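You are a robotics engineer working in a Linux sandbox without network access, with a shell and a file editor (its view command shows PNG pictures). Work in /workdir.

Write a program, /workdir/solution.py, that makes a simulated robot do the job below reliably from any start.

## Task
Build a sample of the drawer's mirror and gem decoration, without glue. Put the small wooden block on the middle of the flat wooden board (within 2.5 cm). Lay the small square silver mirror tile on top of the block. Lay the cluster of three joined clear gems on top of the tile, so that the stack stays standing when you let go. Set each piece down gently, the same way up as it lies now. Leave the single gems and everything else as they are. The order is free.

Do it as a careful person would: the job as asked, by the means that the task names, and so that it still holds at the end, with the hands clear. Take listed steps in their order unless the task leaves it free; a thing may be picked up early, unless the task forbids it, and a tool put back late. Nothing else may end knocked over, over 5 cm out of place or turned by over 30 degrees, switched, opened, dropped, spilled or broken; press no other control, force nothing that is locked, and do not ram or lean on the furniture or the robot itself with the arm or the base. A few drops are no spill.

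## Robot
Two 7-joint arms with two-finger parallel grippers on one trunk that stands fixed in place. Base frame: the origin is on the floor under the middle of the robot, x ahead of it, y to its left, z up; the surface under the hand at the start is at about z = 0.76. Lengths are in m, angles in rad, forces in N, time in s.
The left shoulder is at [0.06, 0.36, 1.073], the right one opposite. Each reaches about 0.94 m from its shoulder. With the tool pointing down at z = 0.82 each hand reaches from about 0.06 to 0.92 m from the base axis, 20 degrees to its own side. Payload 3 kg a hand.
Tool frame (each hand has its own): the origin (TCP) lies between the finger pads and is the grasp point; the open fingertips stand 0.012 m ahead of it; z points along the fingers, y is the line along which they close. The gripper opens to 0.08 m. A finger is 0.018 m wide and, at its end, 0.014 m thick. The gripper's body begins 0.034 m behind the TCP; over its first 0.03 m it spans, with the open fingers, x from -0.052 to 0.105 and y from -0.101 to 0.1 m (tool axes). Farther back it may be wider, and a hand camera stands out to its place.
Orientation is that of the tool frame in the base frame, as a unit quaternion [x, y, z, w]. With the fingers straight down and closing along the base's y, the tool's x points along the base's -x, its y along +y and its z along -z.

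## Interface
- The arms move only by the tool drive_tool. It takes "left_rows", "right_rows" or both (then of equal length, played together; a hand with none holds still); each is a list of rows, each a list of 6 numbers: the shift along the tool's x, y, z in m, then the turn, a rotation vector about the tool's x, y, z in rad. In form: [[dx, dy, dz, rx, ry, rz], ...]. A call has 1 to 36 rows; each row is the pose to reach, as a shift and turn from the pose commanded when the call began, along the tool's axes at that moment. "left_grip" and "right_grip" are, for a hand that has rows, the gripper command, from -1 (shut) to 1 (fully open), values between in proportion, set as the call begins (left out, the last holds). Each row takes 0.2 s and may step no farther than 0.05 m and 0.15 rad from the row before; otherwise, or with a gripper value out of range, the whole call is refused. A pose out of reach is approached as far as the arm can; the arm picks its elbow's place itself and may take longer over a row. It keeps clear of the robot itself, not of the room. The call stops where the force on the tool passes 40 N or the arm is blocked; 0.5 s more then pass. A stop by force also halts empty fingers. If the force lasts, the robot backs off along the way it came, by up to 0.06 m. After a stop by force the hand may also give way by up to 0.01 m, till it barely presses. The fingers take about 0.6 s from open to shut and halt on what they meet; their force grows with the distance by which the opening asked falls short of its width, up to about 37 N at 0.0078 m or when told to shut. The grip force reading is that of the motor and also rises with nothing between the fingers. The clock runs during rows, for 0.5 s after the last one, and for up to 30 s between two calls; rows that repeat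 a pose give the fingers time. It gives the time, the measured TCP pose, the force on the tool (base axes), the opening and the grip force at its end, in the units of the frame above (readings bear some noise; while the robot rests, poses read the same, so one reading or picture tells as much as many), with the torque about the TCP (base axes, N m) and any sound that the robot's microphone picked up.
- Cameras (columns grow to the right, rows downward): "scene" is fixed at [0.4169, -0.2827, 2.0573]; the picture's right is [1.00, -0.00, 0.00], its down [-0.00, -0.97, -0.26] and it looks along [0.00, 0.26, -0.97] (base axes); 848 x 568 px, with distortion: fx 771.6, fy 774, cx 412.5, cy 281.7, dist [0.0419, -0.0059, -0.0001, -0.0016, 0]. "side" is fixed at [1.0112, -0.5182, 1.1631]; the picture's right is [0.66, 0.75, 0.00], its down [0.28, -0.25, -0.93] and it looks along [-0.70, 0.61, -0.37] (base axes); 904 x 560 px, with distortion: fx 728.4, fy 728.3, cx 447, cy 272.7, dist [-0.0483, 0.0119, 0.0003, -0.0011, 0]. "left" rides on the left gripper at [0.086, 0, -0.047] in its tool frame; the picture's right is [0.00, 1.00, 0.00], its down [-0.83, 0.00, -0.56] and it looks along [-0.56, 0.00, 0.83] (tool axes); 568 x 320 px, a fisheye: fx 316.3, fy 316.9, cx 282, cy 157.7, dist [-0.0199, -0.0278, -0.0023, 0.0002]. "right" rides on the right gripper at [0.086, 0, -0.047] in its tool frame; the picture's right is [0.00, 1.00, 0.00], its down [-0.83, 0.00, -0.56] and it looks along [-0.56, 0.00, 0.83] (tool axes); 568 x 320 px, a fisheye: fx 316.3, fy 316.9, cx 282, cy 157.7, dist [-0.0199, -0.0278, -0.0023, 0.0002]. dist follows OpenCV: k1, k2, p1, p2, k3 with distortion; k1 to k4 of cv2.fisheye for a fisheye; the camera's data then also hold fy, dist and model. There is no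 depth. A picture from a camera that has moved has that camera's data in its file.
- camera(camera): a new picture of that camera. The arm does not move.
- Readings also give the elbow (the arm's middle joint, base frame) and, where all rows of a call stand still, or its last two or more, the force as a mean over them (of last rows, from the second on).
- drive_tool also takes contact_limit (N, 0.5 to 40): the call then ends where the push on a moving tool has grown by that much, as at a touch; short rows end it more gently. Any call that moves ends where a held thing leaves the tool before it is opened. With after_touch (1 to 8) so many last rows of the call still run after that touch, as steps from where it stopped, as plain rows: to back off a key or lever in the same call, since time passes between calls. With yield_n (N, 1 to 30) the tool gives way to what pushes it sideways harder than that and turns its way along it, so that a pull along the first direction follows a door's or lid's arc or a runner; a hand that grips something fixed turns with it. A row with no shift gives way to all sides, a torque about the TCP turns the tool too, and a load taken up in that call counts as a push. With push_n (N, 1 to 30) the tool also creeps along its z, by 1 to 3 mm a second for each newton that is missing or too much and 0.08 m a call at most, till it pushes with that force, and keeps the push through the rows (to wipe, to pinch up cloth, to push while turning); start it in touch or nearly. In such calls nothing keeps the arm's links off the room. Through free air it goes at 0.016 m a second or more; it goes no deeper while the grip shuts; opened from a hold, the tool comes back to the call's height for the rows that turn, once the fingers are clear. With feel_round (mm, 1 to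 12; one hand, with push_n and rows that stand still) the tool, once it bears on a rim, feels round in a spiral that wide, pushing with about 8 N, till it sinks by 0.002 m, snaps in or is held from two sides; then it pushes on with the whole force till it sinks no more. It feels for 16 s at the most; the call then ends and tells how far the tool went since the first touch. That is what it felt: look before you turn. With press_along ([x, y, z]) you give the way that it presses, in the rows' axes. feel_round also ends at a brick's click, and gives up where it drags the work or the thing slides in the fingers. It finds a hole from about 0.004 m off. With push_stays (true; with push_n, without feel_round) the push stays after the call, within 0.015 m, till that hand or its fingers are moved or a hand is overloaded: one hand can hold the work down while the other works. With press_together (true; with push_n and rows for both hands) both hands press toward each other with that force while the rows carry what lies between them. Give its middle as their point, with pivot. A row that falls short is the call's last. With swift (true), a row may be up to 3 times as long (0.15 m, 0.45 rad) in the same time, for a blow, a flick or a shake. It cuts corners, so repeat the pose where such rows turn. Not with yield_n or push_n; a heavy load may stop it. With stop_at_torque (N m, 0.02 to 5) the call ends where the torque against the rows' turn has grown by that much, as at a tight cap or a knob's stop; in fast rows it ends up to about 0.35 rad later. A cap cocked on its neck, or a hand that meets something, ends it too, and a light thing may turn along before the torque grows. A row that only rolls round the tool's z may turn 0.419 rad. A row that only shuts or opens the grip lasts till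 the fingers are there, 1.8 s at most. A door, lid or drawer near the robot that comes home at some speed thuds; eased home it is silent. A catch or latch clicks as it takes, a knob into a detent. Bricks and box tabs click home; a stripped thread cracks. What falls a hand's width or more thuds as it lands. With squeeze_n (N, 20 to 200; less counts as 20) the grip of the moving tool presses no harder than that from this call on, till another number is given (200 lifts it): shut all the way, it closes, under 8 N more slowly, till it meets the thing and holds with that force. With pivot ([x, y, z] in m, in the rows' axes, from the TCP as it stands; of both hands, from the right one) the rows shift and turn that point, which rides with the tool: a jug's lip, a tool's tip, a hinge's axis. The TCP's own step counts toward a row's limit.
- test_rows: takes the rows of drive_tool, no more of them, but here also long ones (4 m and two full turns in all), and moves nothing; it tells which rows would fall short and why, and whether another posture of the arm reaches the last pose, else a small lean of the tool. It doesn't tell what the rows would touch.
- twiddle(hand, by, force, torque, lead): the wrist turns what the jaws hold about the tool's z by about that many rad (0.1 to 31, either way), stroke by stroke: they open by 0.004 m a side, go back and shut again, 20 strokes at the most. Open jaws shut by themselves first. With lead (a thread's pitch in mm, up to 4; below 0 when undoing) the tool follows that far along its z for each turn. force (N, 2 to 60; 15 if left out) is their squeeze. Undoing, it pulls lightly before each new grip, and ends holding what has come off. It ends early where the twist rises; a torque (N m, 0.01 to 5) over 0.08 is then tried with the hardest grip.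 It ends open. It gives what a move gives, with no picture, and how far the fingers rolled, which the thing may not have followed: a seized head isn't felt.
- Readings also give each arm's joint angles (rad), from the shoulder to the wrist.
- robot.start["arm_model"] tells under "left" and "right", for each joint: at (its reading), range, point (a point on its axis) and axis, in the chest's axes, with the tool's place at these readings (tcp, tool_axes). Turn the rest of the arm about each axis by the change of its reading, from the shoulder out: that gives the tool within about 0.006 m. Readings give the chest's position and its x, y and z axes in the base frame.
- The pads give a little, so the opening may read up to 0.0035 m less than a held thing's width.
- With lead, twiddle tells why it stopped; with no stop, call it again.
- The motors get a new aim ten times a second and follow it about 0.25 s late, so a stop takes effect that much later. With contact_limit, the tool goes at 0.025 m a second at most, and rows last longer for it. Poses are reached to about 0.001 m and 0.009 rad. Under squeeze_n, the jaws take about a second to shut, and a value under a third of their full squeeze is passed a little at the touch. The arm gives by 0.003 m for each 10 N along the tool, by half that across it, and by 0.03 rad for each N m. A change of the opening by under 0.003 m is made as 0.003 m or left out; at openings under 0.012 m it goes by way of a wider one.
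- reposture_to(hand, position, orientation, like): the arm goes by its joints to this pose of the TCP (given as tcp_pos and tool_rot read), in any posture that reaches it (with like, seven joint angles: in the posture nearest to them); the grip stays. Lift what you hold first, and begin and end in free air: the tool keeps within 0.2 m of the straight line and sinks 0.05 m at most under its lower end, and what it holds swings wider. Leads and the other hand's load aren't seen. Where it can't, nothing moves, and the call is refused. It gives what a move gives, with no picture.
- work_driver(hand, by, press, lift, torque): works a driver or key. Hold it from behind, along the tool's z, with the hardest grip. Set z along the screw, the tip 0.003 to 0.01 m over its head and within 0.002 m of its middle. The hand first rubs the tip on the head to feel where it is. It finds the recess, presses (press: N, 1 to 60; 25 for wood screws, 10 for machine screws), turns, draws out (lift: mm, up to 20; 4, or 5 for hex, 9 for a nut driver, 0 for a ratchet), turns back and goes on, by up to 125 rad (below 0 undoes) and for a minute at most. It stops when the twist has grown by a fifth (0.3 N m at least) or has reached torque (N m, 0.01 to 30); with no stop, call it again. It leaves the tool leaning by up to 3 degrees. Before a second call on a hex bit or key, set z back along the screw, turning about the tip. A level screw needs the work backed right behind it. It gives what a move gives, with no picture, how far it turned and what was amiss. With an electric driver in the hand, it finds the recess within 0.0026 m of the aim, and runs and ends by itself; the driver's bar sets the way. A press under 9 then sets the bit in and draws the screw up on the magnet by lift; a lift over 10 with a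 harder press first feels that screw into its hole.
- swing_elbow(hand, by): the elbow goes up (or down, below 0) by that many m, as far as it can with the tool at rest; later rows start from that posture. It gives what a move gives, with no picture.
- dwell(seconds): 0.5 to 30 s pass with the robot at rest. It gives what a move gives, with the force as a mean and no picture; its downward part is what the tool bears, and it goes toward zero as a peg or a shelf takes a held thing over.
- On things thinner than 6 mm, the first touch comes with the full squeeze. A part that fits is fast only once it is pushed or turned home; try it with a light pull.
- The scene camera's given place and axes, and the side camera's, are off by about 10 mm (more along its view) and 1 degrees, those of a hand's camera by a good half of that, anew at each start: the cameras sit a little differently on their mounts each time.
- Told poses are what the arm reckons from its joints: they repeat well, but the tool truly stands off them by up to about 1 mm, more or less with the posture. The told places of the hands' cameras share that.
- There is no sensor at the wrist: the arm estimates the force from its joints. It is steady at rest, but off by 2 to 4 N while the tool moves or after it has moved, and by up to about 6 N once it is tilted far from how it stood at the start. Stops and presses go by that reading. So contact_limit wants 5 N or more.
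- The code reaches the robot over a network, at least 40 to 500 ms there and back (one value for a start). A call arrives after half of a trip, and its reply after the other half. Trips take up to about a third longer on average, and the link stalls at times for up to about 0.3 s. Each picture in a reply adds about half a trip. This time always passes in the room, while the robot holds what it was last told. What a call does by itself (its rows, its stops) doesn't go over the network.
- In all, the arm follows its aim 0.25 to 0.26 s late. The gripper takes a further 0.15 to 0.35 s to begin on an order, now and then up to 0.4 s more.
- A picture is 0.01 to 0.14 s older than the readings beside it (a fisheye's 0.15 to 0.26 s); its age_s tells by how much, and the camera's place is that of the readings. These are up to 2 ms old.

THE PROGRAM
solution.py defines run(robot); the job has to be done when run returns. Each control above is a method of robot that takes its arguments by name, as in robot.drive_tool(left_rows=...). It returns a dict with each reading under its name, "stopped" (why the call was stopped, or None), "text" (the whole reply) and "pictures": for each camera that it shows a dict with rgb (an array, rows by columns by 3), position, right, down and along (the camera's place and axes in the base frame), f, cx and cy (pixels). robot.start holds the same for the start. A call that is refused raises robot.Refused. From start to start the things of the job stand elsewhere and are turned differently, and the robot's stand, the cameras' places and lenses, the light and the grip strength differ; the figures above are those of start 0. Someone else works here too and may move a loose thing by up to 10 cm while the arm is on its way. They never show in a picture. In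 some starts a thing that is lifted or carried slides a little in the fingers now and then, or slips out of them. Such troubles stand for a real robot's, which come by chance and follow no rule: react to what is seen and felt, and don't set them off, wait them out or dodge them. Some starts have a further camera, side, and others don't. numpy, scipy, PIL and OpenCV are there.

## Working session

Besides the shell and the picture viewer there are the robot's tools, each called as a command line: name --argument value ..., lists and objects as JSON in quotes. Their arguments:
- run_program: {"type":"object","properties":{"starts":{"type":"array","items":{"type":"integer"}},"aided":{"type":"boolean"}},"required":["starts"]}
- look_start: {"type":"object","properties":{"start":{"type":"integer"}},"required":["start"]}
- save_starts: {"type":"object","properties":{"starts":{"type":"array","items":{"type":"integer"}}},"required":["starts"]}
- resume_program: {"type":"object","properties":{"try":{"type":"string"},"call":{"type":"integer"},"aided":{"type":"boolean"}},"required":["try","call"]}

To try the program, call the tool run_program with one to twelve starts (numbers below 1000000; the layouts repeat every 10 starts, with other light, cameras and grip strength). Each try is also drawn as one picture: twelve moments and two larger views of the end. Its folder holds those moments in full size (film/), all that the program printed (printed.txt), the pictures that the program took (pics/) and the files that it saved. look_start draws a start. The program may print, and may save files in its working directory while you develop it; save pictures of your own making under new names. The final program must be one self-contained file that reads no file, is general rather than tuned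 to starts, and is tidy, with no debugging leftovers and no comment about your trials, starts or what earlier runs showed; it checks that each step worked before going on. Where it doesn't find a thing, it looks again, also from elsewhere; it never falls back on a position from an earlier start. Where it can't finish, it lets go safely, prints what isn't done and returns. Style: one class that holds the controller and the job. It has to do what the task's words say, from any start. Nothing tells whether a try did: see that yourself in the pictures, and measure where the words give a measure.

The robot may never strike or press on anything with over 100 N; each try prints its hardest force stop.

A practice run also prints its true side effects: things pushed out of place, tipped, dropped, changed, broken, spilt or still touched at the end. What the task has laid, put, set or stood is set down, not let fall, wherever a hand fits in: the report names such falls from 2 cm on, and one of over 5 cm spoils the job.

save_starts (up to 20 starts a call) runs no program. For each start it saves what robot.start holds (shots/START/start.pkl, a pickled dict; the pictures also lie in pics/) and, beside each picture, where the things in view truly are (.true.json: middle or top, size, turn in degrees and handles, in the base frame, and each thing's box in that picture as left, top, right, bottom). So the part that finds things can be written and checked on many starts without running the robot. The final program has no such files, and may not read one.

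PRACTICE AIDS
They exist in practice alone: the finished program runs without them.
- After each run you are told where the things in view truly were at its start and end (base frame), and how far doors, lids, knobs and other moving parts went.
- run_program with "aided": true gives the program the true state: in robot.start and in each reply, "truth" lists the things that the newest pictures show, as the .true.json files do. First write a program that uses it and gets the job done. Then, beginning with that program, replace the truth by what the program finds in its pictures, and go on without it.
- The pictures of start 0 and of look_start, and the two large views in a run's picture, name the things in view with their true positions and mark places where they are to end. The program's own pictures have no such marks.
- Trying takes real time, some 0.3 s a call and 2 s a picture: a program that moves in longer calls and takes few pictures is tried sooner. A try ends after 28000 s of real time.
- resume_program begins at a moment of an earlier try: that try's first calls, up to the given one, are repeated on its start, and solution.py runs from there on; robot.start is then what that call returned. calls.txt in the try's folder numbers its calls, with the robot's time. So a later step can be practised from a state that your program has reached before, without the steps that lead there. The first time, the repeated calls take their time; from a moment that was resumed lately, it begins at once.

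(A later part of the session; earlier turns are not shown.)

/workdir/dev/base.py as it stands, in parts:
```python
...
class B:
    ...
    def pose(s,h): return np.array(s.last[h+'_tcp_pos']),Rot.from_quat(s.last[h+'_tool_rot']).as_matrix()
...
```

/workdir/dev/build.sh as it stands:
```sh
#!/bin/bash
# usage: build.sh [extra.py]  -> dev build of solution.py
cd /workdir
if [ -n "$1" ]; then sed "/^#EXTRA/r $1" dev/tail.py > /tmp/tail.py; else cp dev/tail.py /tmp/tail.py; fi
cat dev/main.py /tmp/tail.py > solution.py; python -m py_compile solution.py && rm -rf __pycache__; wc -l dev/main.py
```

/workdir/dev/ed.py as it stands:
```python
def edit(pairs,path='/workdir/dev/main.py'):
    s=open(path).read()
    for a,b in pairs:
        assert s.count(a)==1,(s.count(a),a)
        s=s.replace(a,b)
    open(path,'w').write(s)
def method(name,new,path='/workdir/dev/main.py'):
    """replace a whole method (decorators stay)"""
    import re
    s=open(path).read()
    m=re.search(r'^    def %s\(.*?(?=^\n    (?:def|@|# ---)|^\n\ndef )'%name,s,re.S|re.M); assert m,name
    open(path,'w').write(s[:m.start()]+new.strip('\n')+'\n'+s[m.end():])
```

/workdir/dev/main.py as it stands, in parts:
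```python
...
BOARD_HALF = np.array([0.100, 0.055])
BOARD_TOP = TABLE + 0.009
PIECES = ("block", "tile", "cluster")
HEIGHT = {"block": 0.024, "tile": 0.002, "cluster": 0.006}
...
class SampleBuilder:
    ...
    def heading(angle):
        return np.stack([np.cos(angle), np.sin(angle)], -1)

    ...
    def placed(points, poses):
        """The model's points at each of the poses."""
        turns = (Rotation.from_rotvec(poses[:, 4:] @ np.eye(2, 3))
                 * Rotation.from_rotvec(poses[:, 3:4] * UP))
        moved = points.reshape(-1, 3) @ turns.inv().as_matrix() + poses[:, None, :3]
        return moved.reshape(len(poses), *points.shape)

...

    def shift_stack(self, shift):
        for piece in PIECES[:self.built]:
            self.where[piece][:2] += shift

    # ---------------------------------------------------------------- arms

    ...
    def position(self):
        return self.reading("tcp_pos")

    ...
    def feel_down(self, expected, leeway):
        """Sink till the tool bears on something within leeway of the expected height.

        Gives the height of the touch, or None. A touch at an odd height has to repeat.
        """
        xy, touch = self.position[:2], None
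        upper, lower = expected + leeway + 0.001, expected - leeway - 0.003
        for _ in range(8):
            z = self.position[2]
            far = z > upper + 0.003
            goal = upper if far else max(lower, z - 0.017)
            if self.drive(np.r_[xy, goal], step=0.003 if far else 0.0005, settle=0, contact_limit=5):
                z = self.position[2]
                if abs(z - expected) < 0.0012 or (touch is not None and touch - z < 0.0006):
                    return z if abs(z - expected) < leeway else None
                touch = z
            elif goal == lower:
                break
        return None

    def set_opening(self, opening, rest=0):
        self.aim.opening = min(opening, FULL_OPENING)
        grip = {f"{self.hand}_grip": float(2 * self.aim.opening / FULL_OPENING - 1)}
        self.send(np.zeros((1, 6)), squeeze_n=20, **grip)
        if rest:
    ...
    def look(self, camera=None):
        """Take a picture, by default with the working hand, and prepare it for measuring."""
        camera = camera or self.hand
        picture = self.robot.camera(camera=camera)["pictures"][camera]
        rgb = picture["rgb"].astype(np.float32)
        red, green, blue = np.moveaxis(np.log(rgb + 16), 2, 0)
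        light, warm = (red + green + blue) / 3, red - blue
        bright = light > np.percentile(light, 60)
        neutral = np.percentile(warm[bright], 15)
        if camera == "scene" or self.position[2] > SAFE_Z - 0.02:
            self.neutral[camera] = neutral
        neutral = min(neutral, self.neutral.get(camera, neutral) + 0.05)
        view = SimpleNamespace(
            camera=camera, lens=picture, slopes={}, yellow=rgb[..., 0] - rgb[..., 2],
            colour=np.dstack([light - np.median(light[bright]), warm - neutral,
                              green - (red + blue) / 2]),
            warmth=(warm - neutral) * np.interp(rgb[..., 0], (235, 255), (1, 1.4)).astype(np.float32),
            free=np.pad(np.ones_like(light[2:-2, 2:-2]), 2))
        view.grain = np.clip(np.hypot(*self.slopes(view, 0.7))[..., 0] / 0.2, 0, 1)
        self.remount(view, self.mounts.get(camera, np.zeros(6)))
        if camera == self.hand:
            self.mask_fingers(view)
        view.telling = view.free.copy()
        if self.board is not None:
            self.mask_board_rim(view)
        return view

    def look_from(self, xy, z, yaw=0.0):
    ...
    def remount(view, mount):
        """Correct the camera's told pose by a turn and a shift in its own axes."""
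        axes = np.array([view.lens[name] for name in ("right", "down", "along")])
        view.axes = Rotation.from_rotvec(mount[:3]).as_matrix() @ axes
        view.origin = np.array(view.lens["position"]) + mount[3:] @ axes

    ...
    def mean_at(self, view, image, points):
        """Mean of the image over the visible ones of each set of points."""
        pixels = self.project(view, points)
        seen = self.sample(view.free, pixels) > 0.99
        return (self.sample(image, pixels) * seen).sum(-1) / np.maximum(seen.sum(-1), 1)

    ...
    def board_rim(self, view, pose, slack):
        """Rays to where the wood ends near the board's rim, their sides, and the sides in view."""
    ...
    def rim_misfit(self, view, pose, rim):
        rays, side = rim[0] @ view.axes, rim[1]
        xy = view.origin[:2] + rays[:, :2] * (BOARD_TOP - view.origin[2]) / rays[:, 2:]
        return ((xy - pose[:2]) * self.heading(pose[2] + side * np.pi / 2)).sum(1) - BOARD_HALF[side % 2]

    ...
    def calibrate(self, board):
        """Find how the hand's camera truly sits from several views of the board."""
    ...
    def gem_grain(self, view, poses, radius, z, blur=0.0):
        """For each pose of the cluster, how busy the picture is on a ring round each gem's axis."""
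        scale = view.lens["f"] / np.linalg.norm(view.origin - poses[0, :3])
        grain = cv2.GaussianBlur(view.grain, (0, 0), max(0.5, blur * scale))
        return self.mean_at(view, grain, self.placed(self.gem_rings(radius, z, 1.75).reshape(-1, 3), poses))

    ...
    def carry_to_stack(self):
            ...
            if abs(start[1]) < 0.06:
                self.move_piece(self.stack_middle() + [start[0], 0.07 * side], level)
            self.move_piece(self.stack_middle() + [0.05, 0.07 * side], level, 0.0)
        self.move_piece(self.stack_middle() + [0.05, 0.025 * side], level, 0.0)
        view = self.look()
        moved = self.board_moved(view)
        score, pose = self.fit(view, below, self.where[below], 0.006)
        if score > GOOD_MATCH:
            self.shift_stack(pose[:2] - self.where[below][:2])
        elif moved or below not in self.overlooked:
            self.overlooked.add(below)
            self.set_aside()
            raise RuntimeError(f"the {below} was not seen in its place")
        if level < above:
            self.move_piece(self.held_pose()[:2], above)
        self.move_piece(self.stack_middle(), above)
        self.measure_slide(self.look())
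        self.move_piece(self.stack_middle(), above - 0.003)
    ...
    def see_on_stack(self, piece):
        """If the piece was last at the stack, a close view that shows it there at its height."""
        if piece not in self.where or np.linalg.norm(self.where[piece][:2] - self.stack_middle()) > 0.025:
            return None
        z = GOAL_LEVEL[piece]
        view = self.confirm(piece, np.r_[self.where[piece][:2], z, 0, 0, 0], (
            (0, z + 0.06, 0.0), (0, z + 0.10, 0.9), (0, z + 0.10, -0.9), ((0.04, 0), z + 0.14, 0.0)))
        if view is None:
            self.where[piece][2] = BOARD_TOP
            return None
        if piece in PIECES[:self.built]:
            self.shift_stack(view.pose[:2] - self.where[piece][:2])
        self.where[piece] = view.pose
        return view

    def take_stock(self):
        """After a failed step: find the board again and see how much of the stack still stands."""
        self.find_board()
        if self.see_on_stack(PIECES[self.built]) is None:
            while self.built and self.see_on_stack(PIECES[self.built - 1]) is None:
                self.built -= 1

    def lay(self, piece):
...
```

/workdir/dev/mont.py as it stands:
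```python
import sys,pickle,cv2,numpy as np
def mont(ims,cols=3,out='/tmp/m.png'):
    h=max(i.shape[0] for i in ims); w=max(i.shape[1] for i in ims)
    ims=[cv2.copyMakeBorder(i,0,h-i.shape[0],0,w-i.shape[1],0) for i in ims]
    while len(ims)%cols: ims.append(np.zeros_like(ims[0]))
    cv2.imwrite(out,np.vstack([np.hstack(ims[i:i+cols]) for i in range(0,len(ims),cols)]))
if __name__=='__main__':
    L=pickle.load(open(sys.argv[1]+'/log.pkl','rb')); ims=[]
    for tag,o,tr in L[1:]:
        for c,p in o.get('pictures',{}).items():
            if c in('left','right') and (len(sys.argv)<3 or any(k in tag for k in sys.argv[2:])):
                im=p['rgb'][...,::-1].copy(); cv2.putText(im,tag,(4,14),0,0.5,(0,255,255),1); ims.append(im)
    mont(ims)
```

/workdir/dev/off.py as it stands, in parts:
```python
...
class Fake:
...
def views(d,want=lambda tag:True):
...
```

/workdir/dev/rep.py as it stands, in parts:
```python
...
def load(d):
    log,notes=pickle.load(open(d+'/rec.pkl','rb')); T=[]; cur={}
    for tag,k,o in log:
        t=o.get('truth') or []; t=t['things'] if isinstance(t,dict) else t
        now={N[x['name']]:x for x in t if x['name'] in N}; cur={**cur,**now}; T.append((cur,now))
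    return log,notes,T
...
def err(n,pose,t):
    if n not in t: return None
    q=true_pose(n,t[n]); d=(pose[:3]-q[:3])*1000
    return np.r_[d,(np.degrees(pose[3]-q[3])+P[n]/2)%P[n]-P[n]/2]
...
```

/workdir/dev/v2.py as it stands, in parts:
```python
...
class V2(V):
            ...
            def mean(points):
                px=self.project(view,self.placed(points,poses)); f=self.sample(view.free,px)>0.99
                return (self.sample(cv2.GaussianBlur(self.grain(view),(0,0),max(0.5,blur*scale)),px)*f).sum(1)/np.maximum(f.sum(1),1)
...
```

```bash
cd /workdir/dev; python - <<'E'
from ed import edit
edit([('''            return None
        if piece in PIECES[:self.built]:
            self.shift_stack(view.pose[:2] - self.where[piece][:2])
        self.where[piece] = view.pose
        return view
''','''        else:
            self.where[piece] = view.pose
        return view
'''),
('''            self.shift_stack(pose[:2] - self.where[below][:2])
''','''            self.where[below] = pose
'''),
('''        if self.see_on_stack(PIECES[self.built]) is None:
            while self.built and self.see_on_stack(PIECES[self.built - 1]) is None:
                self.built -= 1
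''','''        while self.see_on_stack(PIECES[self.built]) is None and self.built:
            self.built -= 1
'''),
('''    def shift_stack(self, shift):
        for piece in PIECES[:self.built]:
            self.where[piece][:2] += shift

''',''),
('''        if self.board is not None:
            self.shift_stack(pose[:2] - self.board[:2])
        self.board = pose
''','''        """Take note of the board's pose; the stack goes with it."""
        for piece in PIECES[:self.built]:
            self.where[piece][:2] += pose[:2] - self.board[:2]
        self.board = pose
''')])
E
grep -n shift_stack main.py; cat > t38.py <<'E'
from off import *
for d in sorted(glob.glob('../runs/0[123]*')):
    try: log,notes,T=load(d)
    except Exception: continue
    cal={n[2]:n[4] for n in notes if n[1]=='cal' and n[3]}
    if not cal or not T[-1][0]: continue
    E={}
    for n in notes:
        if n[1]=='fit' and n[2] in('pick','carry_to_stack') and n[4]>.55:
            e=err(n[3],n[5],T[n[0]][0]); c=log[n[0]][1].get('camera')
            if e is not None and np.hypot(*e[:2])<10: E.setdefault(c,[]).append(e[:2])
    print(d[8:],*['| %s %s m%s'%(c[0],np.median(E[c],0).round(1),(cal[c]*1000).round().astype(int)) for c in E if c in cal])
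E
python t38.py
```

```text
010_start20
010_start23
010_start26
010_start28
010_start29
011_start0 | l [ 1.4 -0. ] m[-1  4 11 -2  0  1]
011_start1 | l [1.3 0.2] m[ 4  0 -4 -7 -5 13]
011_start3 | l [1.1 0.1] m[-9  7 -1  2 -3 -4] | r [2.3 1.7] m[ 2  9 -9 -2  2 -5]
011_start5 | l [ 2.3 -1.4] m[ 5 -1 -7 -2  1  9]
011_start7 | l [0.6 0.4] m[ 7 -7 -2  4 -4  1] | r [ 2.1 -0. ] m[ 3  9 15  4  6 -1]
011_start8 | l [ 0.9 -1.4] m[-7 -5 -3 -2 -5 -1] | r [1.  1.6] m[ 2 -5  2  5  0 -6]
012_start2 | l [0.7 0.6] m[ 4  3  3  2  2 -4] | r [ 1.1 -0.8] m[ 5  8  1  4  7 -4]
012_start4 | l [-0.8  1.6] m[ 9  2 -6 -4  0  6] | r [ 1.5 -2.1] m[ 2 10  0  3  5 -1]
012_start6 | l [1.3 0.4] m[-3  0 -4  8  0  2] | r [0.5 0.6] m[ 8  1 -8 -3 -4  6]
012_start9 | l [ 1.3 -0.1] m[ -2  -1 -10   0   8   2] | r [2.1 0.2] m[-3  4  1  0  4  2]
014_start105 | l [ 0.4 -0.8] m[ 0  1 13  2  0 -8] | r [ 1.2 -1.5] m[-2 -2  6  3  2 19]
019_start40 | l [0.7 1.5] m[10  4 12 -1 -3  7] | r [-1.1  0.2] m[-7  0  0 -2  1 -5]
019_start41 | l [1.1 1.1] m[-6 -7  0  2 -1  5]
019_start43 | l [ 2.2 -0.5] m[ 2 -5 -3  3 -4  4] | r [0.7 2.2] m[ 5 -2  1  2  5  2]
019_start45 | l [ 1.2 -1.3] m[-5  6 -8  5  0 -4] | r [-0.1  0.8] m[ 3  1  3 -4  0  9]
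019_start47 | l [ 0.6 -0.1] m[ 1 -1  1  1 -2  5] | r [ 0.  -0.7] m[ -8 -11  -5   3   3  -3]
019_start48 | l [-0.  -0.5] m[ 6  0 -4 -4  2  4] | r [ 2.  -1.9] m[-7 10  2  1 -3 -2]
021_start50 | l [ 0.2 -0.5] m[-1  2  9 -5  7 -8] | r [ 1.3 -1.9] m[  3   6   4   3   3 -19]
021_start52 | l [ 0.7 -0. ] m[-6  5 -3 -2 -3 11] | r [1.3 0.7] m[-6 10  2 -1 -2  1]
022_start53 | l [ 1.5 -0. ] m[-3 10 -1  4  2 -4] | r [3.5 1.4] m[-2 -5  7  4  1  1]
022_start54 | l [-0.1  0.9] m[-3  5 -4  1  6 -3] | r [ 0.2 -2.1] m[ 8  4 -5  1 -1 -1]
022_start55 | l [ 1.3 -0.6] m[-7  1  3  1 13  1] | r [-0.7  1.7] m[ 2  1  3  2 -1  1]
022_start56 | l [0.4 0.2] m[ 3  4 -4 -3 -7  5] | r [ 1.1 -0.5] m[-9  0  3 -1  1 -5]
024_start57 | l [0.8 0. ] m[-8 -1  3  0  2  4] | r [ 1.7 -2.2] m[ -5  -1   4  -6   7 -10]
024_start58 | l [0.3 0.3] m[ 3  7 11 -4 -2  6] | r [ 1.8 -0.1] m[-15  -7   6   8   2  -5]
024_start59 | l [1.3 0.9] m[ 2 -4  1  3  4 -6] | r [-0.7 -0.9] m[ -7  -9  -6   3  -2 -13]
024_start65 | l [0.7 0.5] m[12 -3 -6 -1 -3  4] | r [ 2.5 -0.1] m[ 7 -2  1  2  7  2]
025_start60 | l [1.7 1. ] m[ 7  1 -3  5 -1  7] | r [-1.9  0.2] m[ 2 -6  0 -3 -2 -3]
025_start61 | l [1.1 0.3] m[ -3  -6   7  -3   8 -10]
025_start62 | l [2.4 0.6] m[ 9 -7  1 -1  2  8] | r [0.7 1.5] m[ 1 -8 -9 -1  2 12]
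026_start68 | l [-1.  -0.6] m[  2   5 -17  -3  -6  10] | r [ 2.  -0.4] m[ 9 10  6 -4  5 -7]
026_start72 | l [-1.   0.7] m[ 2 -6 -3  0  1 -4] | r [ 2.2 -2.5] m[  7 -13   2   3   0   0]
031_start63 | l [-0.   0.1] m[ 9 -9  7  6  6  3] | r [ 1.3 -1.3] m[ 0  0  3 -1 -1 -1]
031_start64 | l [-0.9 -0.1] m[ 5  5 -3 -2  5 11] | r [ 1.4 -1.6] m[ 2  2 -4  0  8 -9]
031_start67 | l [ 0.9 -0.1] m[ 4  0  4 -1  1 -4] | r [0.5 0.7] m[  2 -12   7   3  -8   6]
031_start69 | l [1.6 0.3] m[-10   2  -6   3   1   4] | r [ 2.2 -1. ] m[ 2 -1  0  5  0 -6]
031_start78 | l [2.1 0.8] m[ -3  11  -2   5  -7 -15] | r [-0.9  1. ] m[ 0 -2  5  0  1  4]
031_start82 | l [0.4 0. ] m[-6 -4 -1 -2 -3  3] | r [ 2.7 -0.2] m[-8  1  0  6  4 -9]
032_start70 | l [0.6 0. ] m[-4 19  9 -3  0 -6] | r [-0.5 -0.7] m[-3  1 -6  2 -4 10]
032_start71 | l [ 2.4 -0.5] m[6 4 3 2 0 2] | r [1.4 1.5] m[-9 -2 10 -1 -2 -7]
032_start73 | l [4.7 0.3] m[-18   8  11   6   2  18] | r [1.8 0.9] m[-7  2 11 -5  9 13]
032_start76 | l [1.8 0.1] m[-10  -5   8   4   3  16] | r [1.1 3.1] m[-1  2  2 -5  6  4]
```

```bash
cd /workdir/dev; cat > t39.py <<'E'
from off import *
from scipy.optimize import least_squares
import pickle
runs=[]
for d in sorted(glob.glob('../runs/0[123]*')):
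    try: log,notes,T=load(d)
    except Exception: continue
    cal={n[2]:n for n in notes if n[1]=='cal' and n[3]}
    if not cal or not T[-1][0] or d<'../runs/019': continue
    V={};C={}
    fits={}
    for n in notes:
        if n[1]=='fit' and n[2] in('pick','carry_to_stack','confirm') and n[4]>.55: fits[n[0]]=n
    for i,tag,b,v,t,now in views(d,lambda tag:'calibrate' in tag or 'pick' in tag or 'carry_to' in tag or 'see_on' in tag):
        if v.camera not in cal: continue
        if 'calibrate' in tag:
            if cal[v.camera][0]-14<i<=cal[v.camera][0]:
                v.free=np.maximum(v.free,0); rim=b.board_rim(v,cal[v.camera][5],0.002)
                V.setdefault(v.camera,[]).append((M.SimpleNamespace(lens={k:x for k,x in v.lens.items() if k!='rgb'}),rim))
        elif i in fits:
            n=fits[i]; e=err(n[3],n[5],t)
            if e is not None and np.hypot(*e[:2])<10 and abs(e[2])<2:
                p=n[5][:3]+[0,0,M.HEIGHT[n[3]]*.7]
                C.setdefault(v.camera,[]).append((M.SimpleNamespace(lens={k:x for k,x in v.lens.items() if k!='rgb'}),v.axes@(p-v.origin),p-np.r_[e[:2]/1000,0]))
    for c in V:
        if c in C: runs.append((d[8:],c,V[c],C[c],cal[c][4],cal[c][5]))
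pickle.dump(runs,open('/tmp/cal.pkl','wb')); print(len(runs))
E
python t39.py; cat > t40.py <<'E'
from off import *
from scipy.optimize import least_squares
runs=pickle.load(open('/tmp/cal.pkl','rb')); S=M.SampleBuilder; b=S.__new__(S)
def ev(m,C):
    E=[]
    for v,ray,p in C:
        S.remount(v,m); r=ray@v.axes; E.append((v.origin[:2]+r[:2]*(p[2]-v.origin[2])/r[2]-p[:2])*1000)
    return np.median(E,0)
def solve(V,m0,pose,prior,sig,bias,ps=1):
    def f(u):
        out=[]
        for v,rim in V:
            S.remount(v,u[3:9]); e=b.rim_misfit(v,u[:3],rim)
            dist=v.origin[2]-M.BOARD_TOP
            e=e-u[9]*dist/.2
            if bias[1]:
                facing=b.heading(u[2]+rim[1]*np.pi/2)
                rays=rim[0]@v.axes; t=np.maximum(-(rays[:,:2]*facing).sum(1)/-rays[:,2],0)
                e=e-u[10]*np.minimum(t,.4)
            out.append(e/sig)
        return np.concatenate([*out,ps*u[3:9]/prior,[u[9]/max(bias[0],1e-7),u[10]/max(bias[1],1e-7)]])
    return least_squares(f,np.r_[pose,m0,0,0],loss='soft_l1',x_scale=.01).x
E0=np.array([ev(m,C) for d,c,V,C,m,p in runs])
def rep(n,E): print(n,'mean',E.mean(0),'sd',E.std(0),'rms %.2f'%np.sqrt((E**2).sum(1).mean()),'worst',np.sort(np.hypot(*E.T))[-4:])
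rep('now',E0)
for bias in((0,0),(.001,0),(0,.003),(.001,.003)):
    U=np.array([solve(V,m,p,.008,.0005,bias) for d,c,V,C,m,p in runs])
    rep(str(bias),np.array([ev(u[3:9],r[3]) for u,r in zip(U,runs)])); print('    ',(U[:,3:].mean(0)*1000),(U[:,3:].std(0)*1000))
E
python t40.py
```

```text
60
now mean [0.78 0.09] sd [1.14 1.07] rms 1.75 worst [2.79 2.83 3.51 4.82]
(0, 0) mean [0.73 0.08] sd [1.05 1.06] rms 1.66 worst [2.73 2.8  2.8  3.48]
     [-0.55  0.06  1.08  0.49  0.93  0.61  0.    0.  ] [6.12 6.17 5.75 3.31 4.22 7.48 0.   0.  ]
(0.001, 0) mean [0.68 0.1 ] sd [1.02 1.05] rms 1.61 worst [2.58 2.68 2.86 3.1 ]
     [ 1.17  0.12  1.08  0.51  0.59 -0.16  0.34  0.  ] [6.05 6.2  5.7  3.36 4.23 7.58 0.12 0.  ]
(0, 0.003) mean [ 0.15 -0.  ] sd [1.01 1.03] rms 1.45 worst [2.3  2.33 2.39 2.56]
     [ 2.09 -0.18  1.22  0.45  0.04  0.09 -0.    5.17] [6.28 6.   5.62 3.41 4.21 7.49 0.   1.36]
(0.001, 0.003) mean [ 0.14 -0.  ] sd [1.01 1.03] rms 1.45 worst [2.35 2.38 2.39 2.59]
     [ 1.89 -0.17  1.21  0.46  0.06  0.2  -0.06  5.46] [6.24 5.99 5.59 3.4  4.22 7.49 0.09 1.45]
```

```bash
cd /workdir/dev; sed -n '1,9p' t40.py > t41.py; cat >> t41.py <<'E'
def solve(V,m0,pose,depth,cap,sig=.0005,prior=.008):
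    def f(u):
        out=[]
        for v,rim in V:
            S.remount(v,u[3:9]); e=b.rim_misfit(v,u[:3],rim)
            facing=b.heading(u[2]+rim[1]*np.pi/2)
            rays=rim[0]@v.axes; t=np.maximum((rays[:,:2]*facing).sum(1)/rays[:,2],0)
            out.append((e-depth*np.minimum(t,cap))/sig)
        return np.concatenate([*out,u[3:9]/prior])
    r=least_squares(f,np.r_[pose,m0],loss='soft_l1',x_scale=.01); return r.x,r.cost
def rep(n,E): print(n,'mean',E.mean(0),'sd',E.std(0),'rms %.2f'%np.sqrt((E**2).sum(1).mean()),'worst',np.sort(np.hypot(*E.T))[-4:])
for a in((0,9),(.003,9),(.005,9),(.007,9),(.005,.4),(.007,.4),(.009,.2),(.009,.3)):
    R=[solve(V,m,p,*a) for d,c,V,C,m,p in runs]
    rep(str(a)+' cost %.1f'%np.mean([c for u,c in R]),np.array([ev(u[3:9],r[3]) for (u,c),r in zip(R,runs)]))
for d,c,V,C,m,p in runs:
    if '032_start73' in d: print(c,len(V),[np.bincount(r[1],minlength=4) for v,r in V],m*1000,solve(V,m,p,0,9)[0][3:]*1000,solve(V,m,p,.005,.4)[0][3:]*1000)
E
python t41.py
```

```text
  File "/workdir/dev/t41.py", line 10
    def solve(V,m0,pose,depth,cap,sig=.0005,prior=.008):
    ^^^
IndentationError: expected an indented block after function definition on line 9
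```

```bash
cd /workdir/dev; sed -i '9d' t41.py; python t41.py
```

```text
(0, 9) cost 154.6 mean [0.73 0.08] sd [1.05 1.06] rms 1.66 worst [2.73 2.8  2.8  3.48]
(0.003, 9) cost 77.3 mean [0.38 0.03] sd [1.04 1.04] rms 1.52 worst [2.47 2.48 2.54 2.95]
(0.005, 9) cost 56.5 mean [ 0.16 -0.  ] sd [1.03 1.03] rms 1.46 worst [2.34 2.4  2.55 2.56]
(0.007, 9) cost 69.7 mean [-0.05 -0.04] sd [1.04 1.02] rms 1.46 worst [2.29 2.3  2.38 2.55]
(0.005, 0.4) cost 56.5 mean [ 0.16 -0.  ] sd [1.03 1.03] rms 1.46 worst [2.34 2.4  2.55 2.56]
(0.007, 0.4) cost 69.7 mean [-0.05 -0.04] sd [1.04 1.02] rms 1.46 worst [2.29 2.3  2.38 2.55]
(0.009, 0.2) cost 84.3 mean [-0.17 -0.02] sd [1.04 1.04] rms 1.48 worst [2.23 2.53 2.68 2.69]
(0.009, 0.3) cost 101.0 mean [-0.24 -0.07] sd [1.06 1.03] rms 1.49 worst [2.29 2.4  2.59 2.65]
left 5 [array([20, 36, 20, 36]), array([20, 36, 20, 36]), array([ 4, 31, 20, 36]), array([20, 30, 15, 36]), array([19, 29, 20, 36])] [-17.82   7.56  10.96   5.92   2.16  18.06] [-7.46  5.16 12.4   5.23 -0.88 17.59] [-4.34  5.11 12.61  5.31 -1.85 16.98]
right 5 [array([20, 36, 20, 36]), array([20, 36, 20, 36]), array([ 8, 32, 20, 36]), array([20, 25, 11, 36]), array([20, 36, 20, 36])] [-7.01  1.98 10.57 -4.61  8.81 12.66] [-7.09  1.97 10.63 -4.61  8.82 12.67] [-2.2   0.6  10.97 -5.04  7.22 11.84]
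```

```bash
cd /workdir/dev; python - <<'E'
from ed import method
method('rim_misfit','''
    def rim_misfit(self, view, pose, rim):
        """How far outside the board the rays land; a side that faces the camera shows to half its depth."""
        rays, side = rim[0] @ view.axes, rim[1]
        normals, run = self.heading(pose[2] + side * np.pi / 2), rays[:, :2] / rays[:, 2:]
        level = BOARD_TOP - 0.005 * ((run * normals).sum(1) > 0)
        xy = view.origin[:2] + run * (level[:, None] - view.origin[2])
        return ((xy - pose[:2]) * normals).sum(1) - BOARD_HALF[side % 2]
''')
E
cat > t42.py <<'E'
from off import *
runs={(d,c):(C,m) for d,c,V,C,m,p in pickle.load(open('/tmp/cal.pkl','rb'))}; S=M.SampleBuilder
def ev(m,C):
    E=[]
    for v,ray,p in C:
        S.remount(v,m); r=ray@v.axes; E.append((v.origin[:2]+r[:2]*(p[2]-v.origin[2])/r[2]-p[:2])*1000)
    return np.median(E,0)
A=[];B=[]
for d in sorted({d for d,c in runs}):
    log,notes,T=load('../runs/'+d)
    for n in notes:
        if n[1]=='cal' and n[3] and (d,n[2]) in runs:
            idx=[i for i in range(n[0]+1) if 'camera' in log[i][1] and 'calibrate' in log[i][0]][-5:]
            r=Fake(); r.start=log[0][2]; b=S(r); b.hand=n[2]; it=iter(idx)
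            def lf(*a):
                i=next(it); b.readings=next(log[j][2] for j in range(i,0,-1) if 'time_s' in log[j][2]); r.reply=log[i][2]; return b.look()
            b.look_from=lf; ok=b.calibrate(n[5]+[.005,.005,.03])
            C,m=runs[d,n[2]]
            if not ok: print(d,n[2],'FAILED'); continue
            A.append(ev(m,C)); B.append(ev(b.mounts[n[2]],C))
            if np.hypot(*B[-1])>2.3 or np.hypot(*A[-1])>3: print(d,n[2],A[-1],B[-1])
for E in map(np.array,(A,B)): print(len(E),'mean',E.mean(0),'sd',E.std(0),'rms %.2f'%np.sqrt((E**2).sum(1).mean()),'worst',np.sort(np.hypot(*E.T))[-4:])
E
python t42.py
```

```text
019_start43 right [0.87 2.42] [0.23 2.4 ]
019_start48 right [ 2.04 -1.87] [ 1.46 -1.85]
022_start53 right [3.31 1.15] [2.28 1.19]
024_start57 right [ 1.58 -2.05] [ 1.27 -2.2 ]
032_start73 left [4.68 1.17] [2.26 1.01]
60 mean [0.78 0.09] sd [1.14 1.07] rms 1.75 worst [2.79 2.83 3.51 4.82]
60 mean [0.17 0.  ] sd [1.04 1.03] rms 1.47 worst [2.41 2.47 2.54 2.57]
```

```bash
cd /workdir/dev; ./build.sh dev/x_drop2.py; diff v5.py main.py | head -150
```

```text
1249 dev/main.py
175,178d174
<     def shift_stack(self, shift):
<         for piece in PIECES[:self.built]:
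<             self.where[piece][:2] += shift
< 
468a465,468
>     def shifted(image, shift):
>         return cv2.warpAffine(image, np.c_[np.eye(2), shift], image.shape[::-1])
> 
>     @staticmethod
514a515
>         """How far outside the board the rays land; a side that faces the camera shows to half its depth."""
516,517c517,520
<         xy = view.origin[:2] + rays[:, :2] * (BOARD_TOP - view.origin[2]) / rays[:, 2:]
<         return ((xy - pose[:2]) * self.heading(pose[2] + side * np.pi / 2)).sum(1) - BOARD_HALF[side % 2]
---
>         normals, run = self.heading(pose[2] + side * np.pi / 2), rays[:, :2] / rays[:, 2:]
>         level = BOARD_TOP - 0.005 * ((run * normals).sum(1) > 0)
>         xy = view.origin[:2] + run * (level[:, None] - view.origin[2])
>         return ((xy - pose[:2]) * normals).sum(1) - BOARD_HALF[side % 2]
563,564c566,568
<         if self.board is not None:
<             self.shift_stack(pose[:2] - self.board[:2])
---
>         """Take note of the board's pose; the stack goes with it."""
>         for piece in PIECES[:self.built]:
>             self.where[piece][:2] += pose[:2] - self.board[:2]
596c600
<         size, best = slopes[0].shape[1::-1], 0
---
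>         best = 0
609,610c613
<                     shift = np.array([[1, 0, reach * cos], [0, 1, reach * sin]])
<                     weakness = weakness + 1 / (0.2 + cv2.warpAffine(edge, shift, size))
---
>                     weakness = weakness + 1 / (0.2 + self.shifted(edge, reach * self.heading(angle)))
613a617,625
>     def discs_score(self, slopes, cell):
>         """How well the plain backs of three joined gems show around each place of a top view."""
>         window = np.dstack(np.meshgrid(*[cell * np.arange(-12, 13)] * 2))
>         rim = np.exp(-((np.linalg.norm(window, axis=2) - GEM_RADIUS) / cell) ** 2)
>         outward = window * (rim / rim.sum() / GEM_RADIUS)[..., None]
>         disc = np.linalg.norm(sum(cv2.filter2D(slopes[i], -1, outward[..., i]) for i in (0, 1)), axis=2)
>         gems = GEM_OFFSET / cell * self.heading(np.radians(np.arange(0, 120, 10))[:, None] + GEM_ANGLES)
>         return np.max([np.min([self.shifted(disc, gem) for gem in three], 0) for three in gems], 0)
> 
639,640c651,657
<         score[(abs(places - centre) > reach).any(-1) | (seen < 1)] = -1
<         return [np.r_[places[i], z] for i in self.peaks(score, places, count, 0.025)]
---
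>         scores = [score]
>         if piece == "cluster" and piece in self.last_held:
>             scores.append(self.discs_score(slopes, cell))
>         distance = np.min([np.linalg.norm(places - xy, axis=2) for xy in SHOULDER.values()], 0)
>         wanted = (abs(places - centre) <= reach).all(-1) & (seen > 0) & (distance < FULL_REACH)
>         return [np.r_[places[i], z] for score in scores
>                 for i in self.peaks(np.where(wanted, score, -1), places, count, 0.025)]
992c1009
<             self.shift_stack(pose[:2] - self.where[below][:2])
---
>             self.where[below] = pose
1160,1162c1177,1178
<         if self.see_on_stack(PIECES[self.built]) is None:
<             while self.built and self.see_on_stack(PIECES[self.built - 1]) is None:
<                 self.built -= 1
---
>         while self.see_on_stack(PIECES[self.built]) is None and self.built:
>             self.built -= 1
```

```bash
cd /workdir/dev; cat > t43.py <<'E'
from off import *
R={}
for d in sorted(glob.glob('../runs/0[123]*')):
    try: log,notes,T=load(d)
    except Exception: continue
    if not T[-1][0] or d<'../runs/019': continue
    fits={n[0]:n for n in notes if n[1]=='fit' and n[2]=='confirm' and n[3] in('tile','cluster') and n[4]>.48}
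    for i,tag,b,v,t,now in views(d,lambda tag:'confirm' in tag):
        if i in fits and b.position[2]<.95:
            n=fits[i]; p=n[3]; e=err(p,n[5],t)
            if e is None or np.abs(e[:3]).max()>6: continue
            if p=='tile': x=b.mean_at(v, v.colour[..., 0], b.placed(b.outlines[p][:, :2].mean(1) * [0.95, 0.95, 1], n[5][None]))[0]
            else: x=b.gem_grain(v,n[5][None],.005,.006)[0]
            R.setdefault((p,'down' if t[p]['tilt']>120 else 'up','stack' if n[5][2]>.78 else 'low'),[]).append(x)
for k,v in sorted(R.items()): v=np.sort(v); print(k,len(v),v[:5],v[-3:])
E
python t43.py
```

```text
Traceback (most recent call last):
  File "/workdir/dev/t43.py", line 12, in <module>
    if p=='tile': x=b.mean_at(v, v.colour[..., 0], b.placed(b.outlines[p][:, :2].mean(1) * [0.95, 0.95, 1], n[5][None]))[0]
                                                   ~~~~~~~~^^^^^^^^^^^^^^^^^^^^^^^^^^^^^^^^^^^^^^^^^^^^^^^^^^^^^^^^^^^^
  File "/workdir/dev/main.py", line 94, in placed
    turns = (Rotation.from_rotvec(poses[:, 4:] @ np.eye(2, 3))
                                  ~~~~~~~~~~~~~^~~~~~~~~~~~~~
ValueError: matmul: Input operand 1 has a mismatch in its core dimension 0, with gufunc signature (n?,k),(k,m?)->(n?,m?) (size 2 is different from 0)
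```

run_program --starts '[76,74,77,79]' --aided true

```text
start 76: the program ran to its end; ended at 1292 s after 754 calls; force stops 0; side effects: gem cluster tipped; gem cluster was dropped, not set down; picture: runs/033_start76/film.png
truly, at the start (base frame, m): wooden block middle [0.562, 0.497, 0.772], turned -118.0 degrees; trial board middle [0.66, 0.05, 0.764], turned 14.0 degrees; mirror tile middle [0.496, -0.22, 0.761], turned 26.0 degrees; gem cluster middle [0.504, 0.289, 0.763], turned -173.0 degrees; clear gem middle [0.728, 0.313, 0.767], turned -137.0 degrees; clear gem middle [0.736, 0.338, 0.767], turned 155.0 degrees; black gem middle [0.732, 0.455, 0.767], turned 67.0 degrees; orange gem middle [0.73, 0.492, 0.767], turned 91.0 degrees; white dish middle [0.755, 0.325, 0.773], turned -90.0 degrees; clear gem middle [0.749, 0.297, 0.767], turned -8.0 degrees; clear gem middle [0.757, 0.321, 0.767], turned -133.0 degrees; clear gem middle [0.764, 0.343, 0.767], turned -67.0 degrees; blue dish middle [0.755, 0.475, 0.773], turned -90.0 degrees; orange gem middle [0.759, 0.459, 0.767], turned -83.0 degrees; black gem middle [0.752, 0.481, 0.767], turned -136.0 degrees; clear gem middle [0.785, 0.327, 0.767], turned -128.0 degrees
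truly, at the end (base frame, m): wooden block middle [0.662, 0.05, 0.781], turned -89.0 degrees; trial board middle [0.661, 0.052, 0.764], turned 14.0 degrees; mirror tile middle [0.66, 0.049, 0.794], turned 90.0 degrees; gem cluster middle [0.168, -0.087, 0.049], turned -65.0 degrees
truly, parts that move: glue gun switch slides from 0 (shut) to 10 (open) mm: 0 at the start, 0 to 0 on the way, 0 at the end; glue gun trigger slides from 0 (shut) to 14 (open) mm: -0 at the start, -0 to -0 on the way, -0 at the end
Trying again: the block slipped out of the fingers.
Trying again: the tile slipped out of the fingers.
Trying again: the tile slipped out of the fingers.
Trying again: the tile slipped out of the fingers.
Trying again: the tile slipped out of the fingers.
Trying again: the cluster slipped out of the fingers.
Trying again: the right hand was stopped on its way.
Giving up: the cluster was not found.
Not done: the cluster could not be put in place.
calls 755 pics 214 cpu 103

start 74: the program ran to its end; ended at 715 s after 435 calls; force stops 0; side effects: none; picture: runs/033_start74/film.png
truly, at the start (base frame, m): wooden block middle [0.661, 0.171, 0.772], turned -172.0 degrees; trial board middle [0.616, -0.062, 0.764], turned -51.0 degrees; mirror tile middle [0.701, -0.425, 0.761], turned -85.0 degrees; gem cluster middle [0.684, 0.273, 0.763], turned 104.0 degrees; clear gem middle [0.778, 0.263, 0.767], turned -137.0 degrees; clear gem middle [0.786, 0.288, 0.767], turned 154.0 degrees; clear gem middle [0.799, 0.247, 0.767], turned -8.0 degrees; white dish middle [0.805, 0.275, 0.773], turned -90.0 degrees; clear gem middle [0.807, 0.271, 0.767], turned -133.0 degrees; clear gem middle [0.814, 0.293, 0.767], turned -67.0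 degrees; clear gem middle [0.835, 0.277, 0.767], turned -128.0 degrees; black gem middle [0.782, 0.405, 0.767], turned 67.0 degrees; orange gem middle [0.78, 0.442, 0.767], turned 91.0 degrees; orange gem middle [0.809, 0.409, 0.767], turned -83.0 degrees; blue dish middle [0.805, 0.425, 0.773], turned -90.0 degrees; black gem middle [0.802, 0.431, 0.767], turned -136.0 degrees
truly, at the end (base frame, m): wooden block middle [0.615, -0.058, 0.781], turned 179.0 degrees; trial board middle [0.616, -0.059, 0.764], turned -51.0 degrees; mirror tile middle [0.615, -0.057, 0.794], turned 0.0 degrees; gem cluster middle [0.617, -0.053, 0.798], turned 179.0 degrees
truly, parts that move: glue gun switch slides from 0 (shut) to 10 (open) mm: 0 at the start, 0 to 0 on the way, 0 at the end; glue gun trigger slides from 0 (shut) to 14 (open) mm: -0 at the start, -0 to -0 on the way, -0 at the end
Trying again: the block slipped out of the fingers.
Trying again: the tile slipped out of the fingers.
Trying again: the cluster slipped out of the fingers.
Done: block, tile and cluster stand stacked on the middle of the board.
calls 436 pics 97 cpu 30

start 77: the program ran to its end; ended at 1233 s after 757 calls; force stops 0; side effects: none; picture: runs/033_start77/film.png
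truly, at the start (base frame, m): wooden block middle [0.58, 0.473, 0.772], turned -15.0 degrees; trial board middle [0.579, -0.064, 0.764], turned -132.0 degrees; mirror tile middle [0.468, -0.327, 0.761], turned -69.0 degrees; gem cluster middle [0.49, 0.17, 0.763], turned -37.0 degrees; clear gem middle [0.728, 0.313, 0.767], turned -137.0 degrees; clear gem middle [0.736, 0.338, 0.767], turned 155.0 degrees; clear gem middle [0.749, 0.297, 0.767], turned -8.0 degrees; white dish middle [0.755, 0.325, 0.773], turned -90.0 degrees; clear gem middle [0.757, 0.321, 0.767], turned -133.0 degrees; clear gem middle [0.764, 0.343, 0.767], turned -67.0 degrees; clear gem middle [0.785, 0.327, 0.767], turned -128.0 degrees; black gem middle [0.732, 0.455, 0.767], turned 67.0 degrees; orange gem middle [0.759, 0.459, 0.767], turned -83.0 degrees; glue gun switch middle [0.805, -0.402, 0.887], slid to 0.0 (shut 0.0, open 0.01); orange gem middle [0.73, 0.492, 0.767], turned 91.0 degrees; blue dish middle [0.755, 0.475, 0.773], turned -90.0 degrees
truly, at the end (base frame, m): wooden block middle [0.58, -0.062, 0.781], turned 1.0 degrees; trial board middle [0.581, -0.059, 0.764], turned -131.0 degrees; mirror tile middle [0.581, -0.061, 0.794], turned 1.0 degrees; gem cluster middle [0.584, -0.057, 0.798], turned 118.0 degrees
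truly, parts that move: glue gun switch slides from 0 (shut) to 10 (open) mm: 0 at the start, 0 to 0 on the way, 0 at the end; glue gun trigger slides from 0 (shut) to 14 (open) mm: -0 at the start, -0 to -0 on the way, -0 at the end
Trying again: the block is no longer where it was.
Trying again: the block slipped out of the fingers.
Trying again: the tile slipped out of the fingers.
Trying again: the tile slipped out of the fingers.
Trying again: the cluster slipped out of the fingers.
Trying again: the cluster slipped out of the fingers.
Trying again: the cluster slipped out of the fingers.
Trying again: the cluster slipped out of the fingers.
Trying again: the cluster slipped out of the fingers.
Done: block, tile and cluster stand stacked on the middle of the board.
calls 758 pics 169 cpu 58

start 79: the program ran to its end; ended at 967 s after 529 calls; force stops 0; side effects: none; picture: runs/033_start79/film.png
truly, at the start (base frame, m): wooden block middle [0.44, 0.295, 0.772], turned -107.0 degrees; trial board middle [0.571, -0.059, 0.764], turned 116.0 degrees; mirror tile middle [0.503, -0.212, 0.761], turned -133.0 degrees; gem cluster middle [0.591, 0.187, 0.763], turned 100.0 degrees; clear gem middle [0.736, 0.288, 0.767], turned 154.0 degrees; clear gem middle [0.728, 0.263, 0.767], turned -137.0 degrees; black gem middle [0.732, 0.405, 0.767], turned 67.0 degrees; white dish middle [0.755, 0.275, 0.773], turned -90.0 degrees; clear gem middle [0.757, 0.271, 0.767], turned -133.0 degrees; clear gem middle [0.764, 0.293, 0.767], turned -67.0 degrees; clear gem middle [0.749, 0.247, 0.767], turned -8.0 degrees; orange gem middle [0.73, 0.442, 0.767], turned 91.0 degrees; orange gem middle [0.759, 0.409, 0.767], turned -83.0 degrees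; blue dish middle [0.755, 0.425, 0.773], turned -90.0 degrees; black gem middle [0.752, 0.431, 0.767], turned -136.0 degrees; clear gem middle [0.785, 0.277, 0.767], turned -128.0 degrees
truly, at the end (base frame, m): wooden block middle [0.57, -0.058, 0.781], turned -90.0 degrees; trial board middle [0.571, -0.058, 0.764], turned 116.0 degrees; mirror tile middle [0.568, -0.058, 0.794], turned -180.0 degrees; gem cluster middle [0.568, -0.061, 0.798], turned 0.0 degrees
truly, parts that move: glue gun switch slides from 0 (shut) to 10 (open) mm: 0 at the start, 0 to 0 on the way, 0 at the end; glue gun trigger slides from 0 (shut) to 14 (open) mm: -0 at the start, -0 to -0 on the way, -0 at the end
Trying again: the block slipped out of the fingers.
Trying again: the fingers missed the block.
Trying again: the tile slipped out of the fingers.
Trying again: the block was not seen in its place.
Trying again: the cluster slipped out of the fingers.
Done: block, tile and cluster stand stacked on the middle of the board.
calls 530 pics 120 cpu 46
```

```bash
cd /workdir/dev; python ev.py ../runs/033_start76 | cut -c1-200 | head -60 | tail -50
```

```text
42 lay/set_opening   |bl 659 122 776 y-102 t29
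50 find[14] b0.59(-2 -6 1) b0.56(-3 -0 -4) b0.59(-3 1 -4) b0.54(-2 -7 2) b0.49(-3 -8 2) 
82 pick b0.52(-3 -6 1)  |bl 640 124 773 y-108 t80
90 set_aside   |bl 706 101 780 y-108 t90
95 find b0.57(1 -0 1) b0.64(-1 0 1) b0.58(0 -1 1) b0.57(1 -0 1) 
122 stand_up   |bl 586 60 781 y-105
137 find[5] b0.68(1 -0 0) b0.69(1 0 0) b0.68(1 1 0) b0.64(1 0 0) 
167 pick b0.72(2 0 0) 
175 carry b0.00(2 0 1)  |bl 660 50 789 y-90
178 set_down   |bl 661 48 781 y-89
181 see_on_stack b0.61(-0 0 0) b0.47(0 0 0) b0.52(0 -0 0) 
208 find t0.83(0 2 0) t0.83(0 1 0) t0.82(0 2 0) t0.84(-1 1 0) 
218 pick t0.70(-0 2 0)  |ti 496 -217 761 y26
227 carry STOP  |ti 647 -79 761 y8
231 take_stock b0.67(-1 2 0) b0.62(-2 2 0) 
241 see_on_stack b0.70(-1 2 0) b0.61(-1 2 0) 
247 find t0.74(-0 1 0) t0.79(-0 1 0) t0.74(-1 2 0) t0.67(-1 1 0) 
257 pick t0.65(-1 2 0) 
266 carry STOP  |ti 646 -76 761 y8
269 take_stock b0.70(-1 2 0) b0.59(-1 2 0) 
279 see_on_stack b0.69(-1 2 0) b0.59(-1 3 0) 
285 find t0.71(0 1 0) t0.79(0 1 0) t0.72(0 2 0) t0.68(-0 1 0) 
295 pick t0.69(-0 1 0)  |ti 649 -75 761 y6
304 carry b0.64(-1 3 0)  |ti 694 32 770 y153 t180
314 take_stock[7] t0.41(-11 0 24) t0.86(-11 12 24) t0.90(-8 2 24) b0.76(-1 2 0) b0.65(-1 2 0) 
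335 see_on_stack[6] b0.63(-1 2 0) t0.71(-20 2 24) t0.44(-18 0 24) t0.86(-11 11 24) t0.91(-8 2 24) 
352 find t0.92(0 1 0) t0.99(-1 1 0) t1.00(-1 2 0) t0.91(-1 1 0) 
362 pick t0.68(1 1 0) 
371 turn_over STOP  |ti 572 22 770 y156 t180
373 take_stock b0.66(-1 2 0) b0.58(-1 2 0) 
382 see_on_stack b0.67(-1 2 0) b0.59(-1 2 0) 
388 find t0.75(1 2 0) t0.75(1 2 0) t0.75(1 3 0) t0.74(1 2 0) 
398 pick t0.67(1 2 0)  |ti 575 24 771 y154 t179
407 turn_over   |ti 599 12 770 y90
430 find t0.75(1 0 0) t0.83(1 0 0) t0.72(2 1 0) t0.76(1 0 0) 
441 pick t0.81(1 0 0) 
449 carry b0.59(0 -0 0) t0.00(2 -0 -1)  |ti 660 49 801 y90
458 set_down   |ti 660 49 794 y90
463 see_on_stack t0.80(2 -0 0) t0.74(1 0 0) 
469 find c0.74(-0 0 0) c0.77(-0 0 0) c0.74(-0 -0 0) c0.72(-0 0 0) 
479 pick c0.67(0 0 0) 
488 carry t0.62(-1 -0 0)  |cl 699 74 772 y20 t180
498 take_stock[7] c0.42(far) c0.23(far) c0.20(far) t0.79(2 -0 0) t0.71(1 -0 0) 
519 see_on_stack[6] t0.70(1 -0 0) c0.42(far) c0.39(far) c0.21(far) c0.24(far) 
536 find c0.75(1 -0 0) c0.21(-6 -13 0) c0.84(1 1 0) c0.86(1 0 0) c0.86(1 1 0) 
546 pick c0.71(0 0 0) 
555 turn_over STOP  |cl 224 -42 357 y-172 t86
570 take_stock t0.80(-0 2 0) t0.78(-0 1 0)  |cl 168 -87 49 y-65 t180
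579 see_on_stack t0.80(-0 2 0) t0.76(-0 2 0) 
585 find[74] c0.46(far) 
```

```bash
cd /workdir/dev; python ev.py ../runs/033_start77 | cut -c1-200 | tail -64
```

```text
126 pick b0.66(2 -3 0) 
134 carry b0.00(0 1 -1)  |bl 579 -67 791 y0
137 set_down   |bl 579 -66 781 y0
140 see_on_stack b0.65(1 -1 0) b0.58(1 -0 0) 
166 find t0.86(3 -0 0) t0.82(3 0 0) t0.81(3 -0 0) t0.83(2 0 0) 
176 pick t0.70(2 1 0) 
185 carry b0.64(2 0 0)  |ti 611 -74 770 y-96 t180
195 take_stock[7] t0.77(-8 -9 24) t0.87(-8 10 24) t0.80(-5 1 24) b0.80(1 1 0) b0.66(1 1 0) 
216 see_on_stack[6] b0.65(2 1 0) t0.60(-17 1 24) t0.82(-8 -9 24) t0.81(-9 9 24) t0.80(-5 0 24) 
233 find t0.67(3 0 0) t0.80(4 0 0) t0.77(3 -0 0) t0.74(3 0 0) 
243 pick t0.59(3 2 0)  |bo 579 -61 764 y-131 |ti 609 -71 770 y-103 t179
252 turn_over   |ti 515 -98 770 y0
276 find t0.91(1 -1 0) t0.89(1 -1 0) t0.84(0 -2 0) t0.78(1 -1 0) 
287 pick t0.84(1 -1 0) 
295 carry STOP  |ti 597 -141 766 y-24 t20
300 take_stock b0.71(1 -0 0) b0.54(0 0 0) 
310 see_on_stack b0.69(1 -0 0) b0.54(0 0 0) 
316 find[5] t0.48(2 0 0) t0.47(3 1 0) t0.51(2 -1 -0) t0.47(1 0 0) t0.49(-0 -3 0) 
329 pick t0.76(2 1 0)  |ti 594 -143 766 y-31 t21
338 set_aside   |ti 553 -128 770 y-38
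344 find t0.94(2 -0 0) t0.94(2 -0 0) t0.91(2 -0 0) t0.91(2 0 0) 
355 pick t0.75(2 0 0)  |bl 579 -63 781 y1
364 carry b0.58(2 1 0) t0.00(1 -0 0)  |ti 580 -61 801 y0
372 set_down   |ti 580 -61 794 y0
377 see_on_stack t0.77(2 1 0) t0.88(1 1 0) 
383 find c0.72(1 1 0) c0.75(2 0 0) c0.66(1 -0 0) c0.67(2 -0 0) 
393 pick c0.64(2 1 0) 
402 carry t0.54(1 -0 0)  |cl 623 -39 772 y-79 t180
412 take_stock[7] c0.37(far) c0.34(far) c0.34(-13 -6 26) t0.75(2 0 0) t0.75(2 0 0) 
433 see_on_stack[6] t0.73(1 1 0) c0.43(-17 -4 26) c0.37(far) c0.30(far) c0.37(-14 -5 26) 
450 find c0.82(2 1 0) c0.82(2 1 0) c0.83(2 1 0) c0.77(2 -1 0) c0.85(2 1 0) 
460 pick c0.83(2 1 0)  |bo 580 -58 764 y-130
469 turn_over   |cl 518 -95 772 y-12
491 find c0.71(-0 -1 0) c0.70(0 -0 0) c0.73(-1 -1 0) c0.71(-0 -1 0) 
502 pick c0.66(-0 -1 0) 
511 carry STOP  |cl 601 -137 768 y-10 t20
516 take_stock t0.71(1 -0 0) t0.91(1 0 0) 
526 see_on_stack t0.71(1 -1 0) t0.91(1 0 0) 
532 find c0.40(-10 -5 3) c0.41(-8 -4 3) c0.48(1 2 1) c0.44(0 0 1) c0.54(1 1 1) 
543 pick c0.45(4 1 0) 
552 set_aside STOP  |cl 605 -153 763 y101 t180
556 take_stock t0.74(2 1 0) t0.86(1 1 0) 
566 see_on_stack t0.75(2 1 0) t0.85(1 1 0) 
572 find c0.25(12 -0 0) c0.57(2 0 0) c0.65(2 1 0) c0.60(2 -1 0) c0.62(2 -0 0) 
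582 pick c0.54(2 -0 0) 
591 turn_over STOP 
592 take_stock t0.75(2 1 0) t0.87(1 1 0) 
602 see_on_stack t0.75(2 1 0) t0.87(1 1 0) 
608 find c0.16(13 -10 0) c0.64(2 0 0) c0.65(2 1 0) c0.60(2 0 0) c0.67(1 1 0) 
618 pick c0.57(2 0 0)  |cl 605 -151 764 y102 t176
627 set_aside   |cl 554 -125 772 y102 t180
632 find c0.77(2 -0 0) c0.77(2 -0 0) c0.76(3 0 0) c0.76(2 -1 0) c0.78(2 -0 0) 
643 pick c0.67(2 0 0)  |cl 552 -123 772 y103 t178
652 turn_over   |cl 528 -85 772 y122
675 find c0.68(-0 -1 0) c0.68(0 -0 0) c0.68(1 0 0) c0.69(-0 -1 0) c0.70(1 -1 0) 
688 pick c0.67(2 -0 0) 
697 carry STOP  |cl 569 -128 772 y116
702 take_stock t0.82(2 -1 0) t0.78(2 0 0) 
712 see_on_stack t0.80(2 -1 0) t0.79(1 -0 0) 
718 find c0.54(3 1 0) c0.54(2 1 0) c0.55(2 0 0) c0.54(1 0 0) c0.57(2 0 0) 
729 pick c0.63(2 1 0) 
737 carry t0.78(2 2 0) c0.00(2 -0 0)  |cl 584 -57 805 y118
745 set_down   |cl 584 -57 798 y118
749 see_on_stack c0.64(2 1 0) c0.68(1 1 0) 
```

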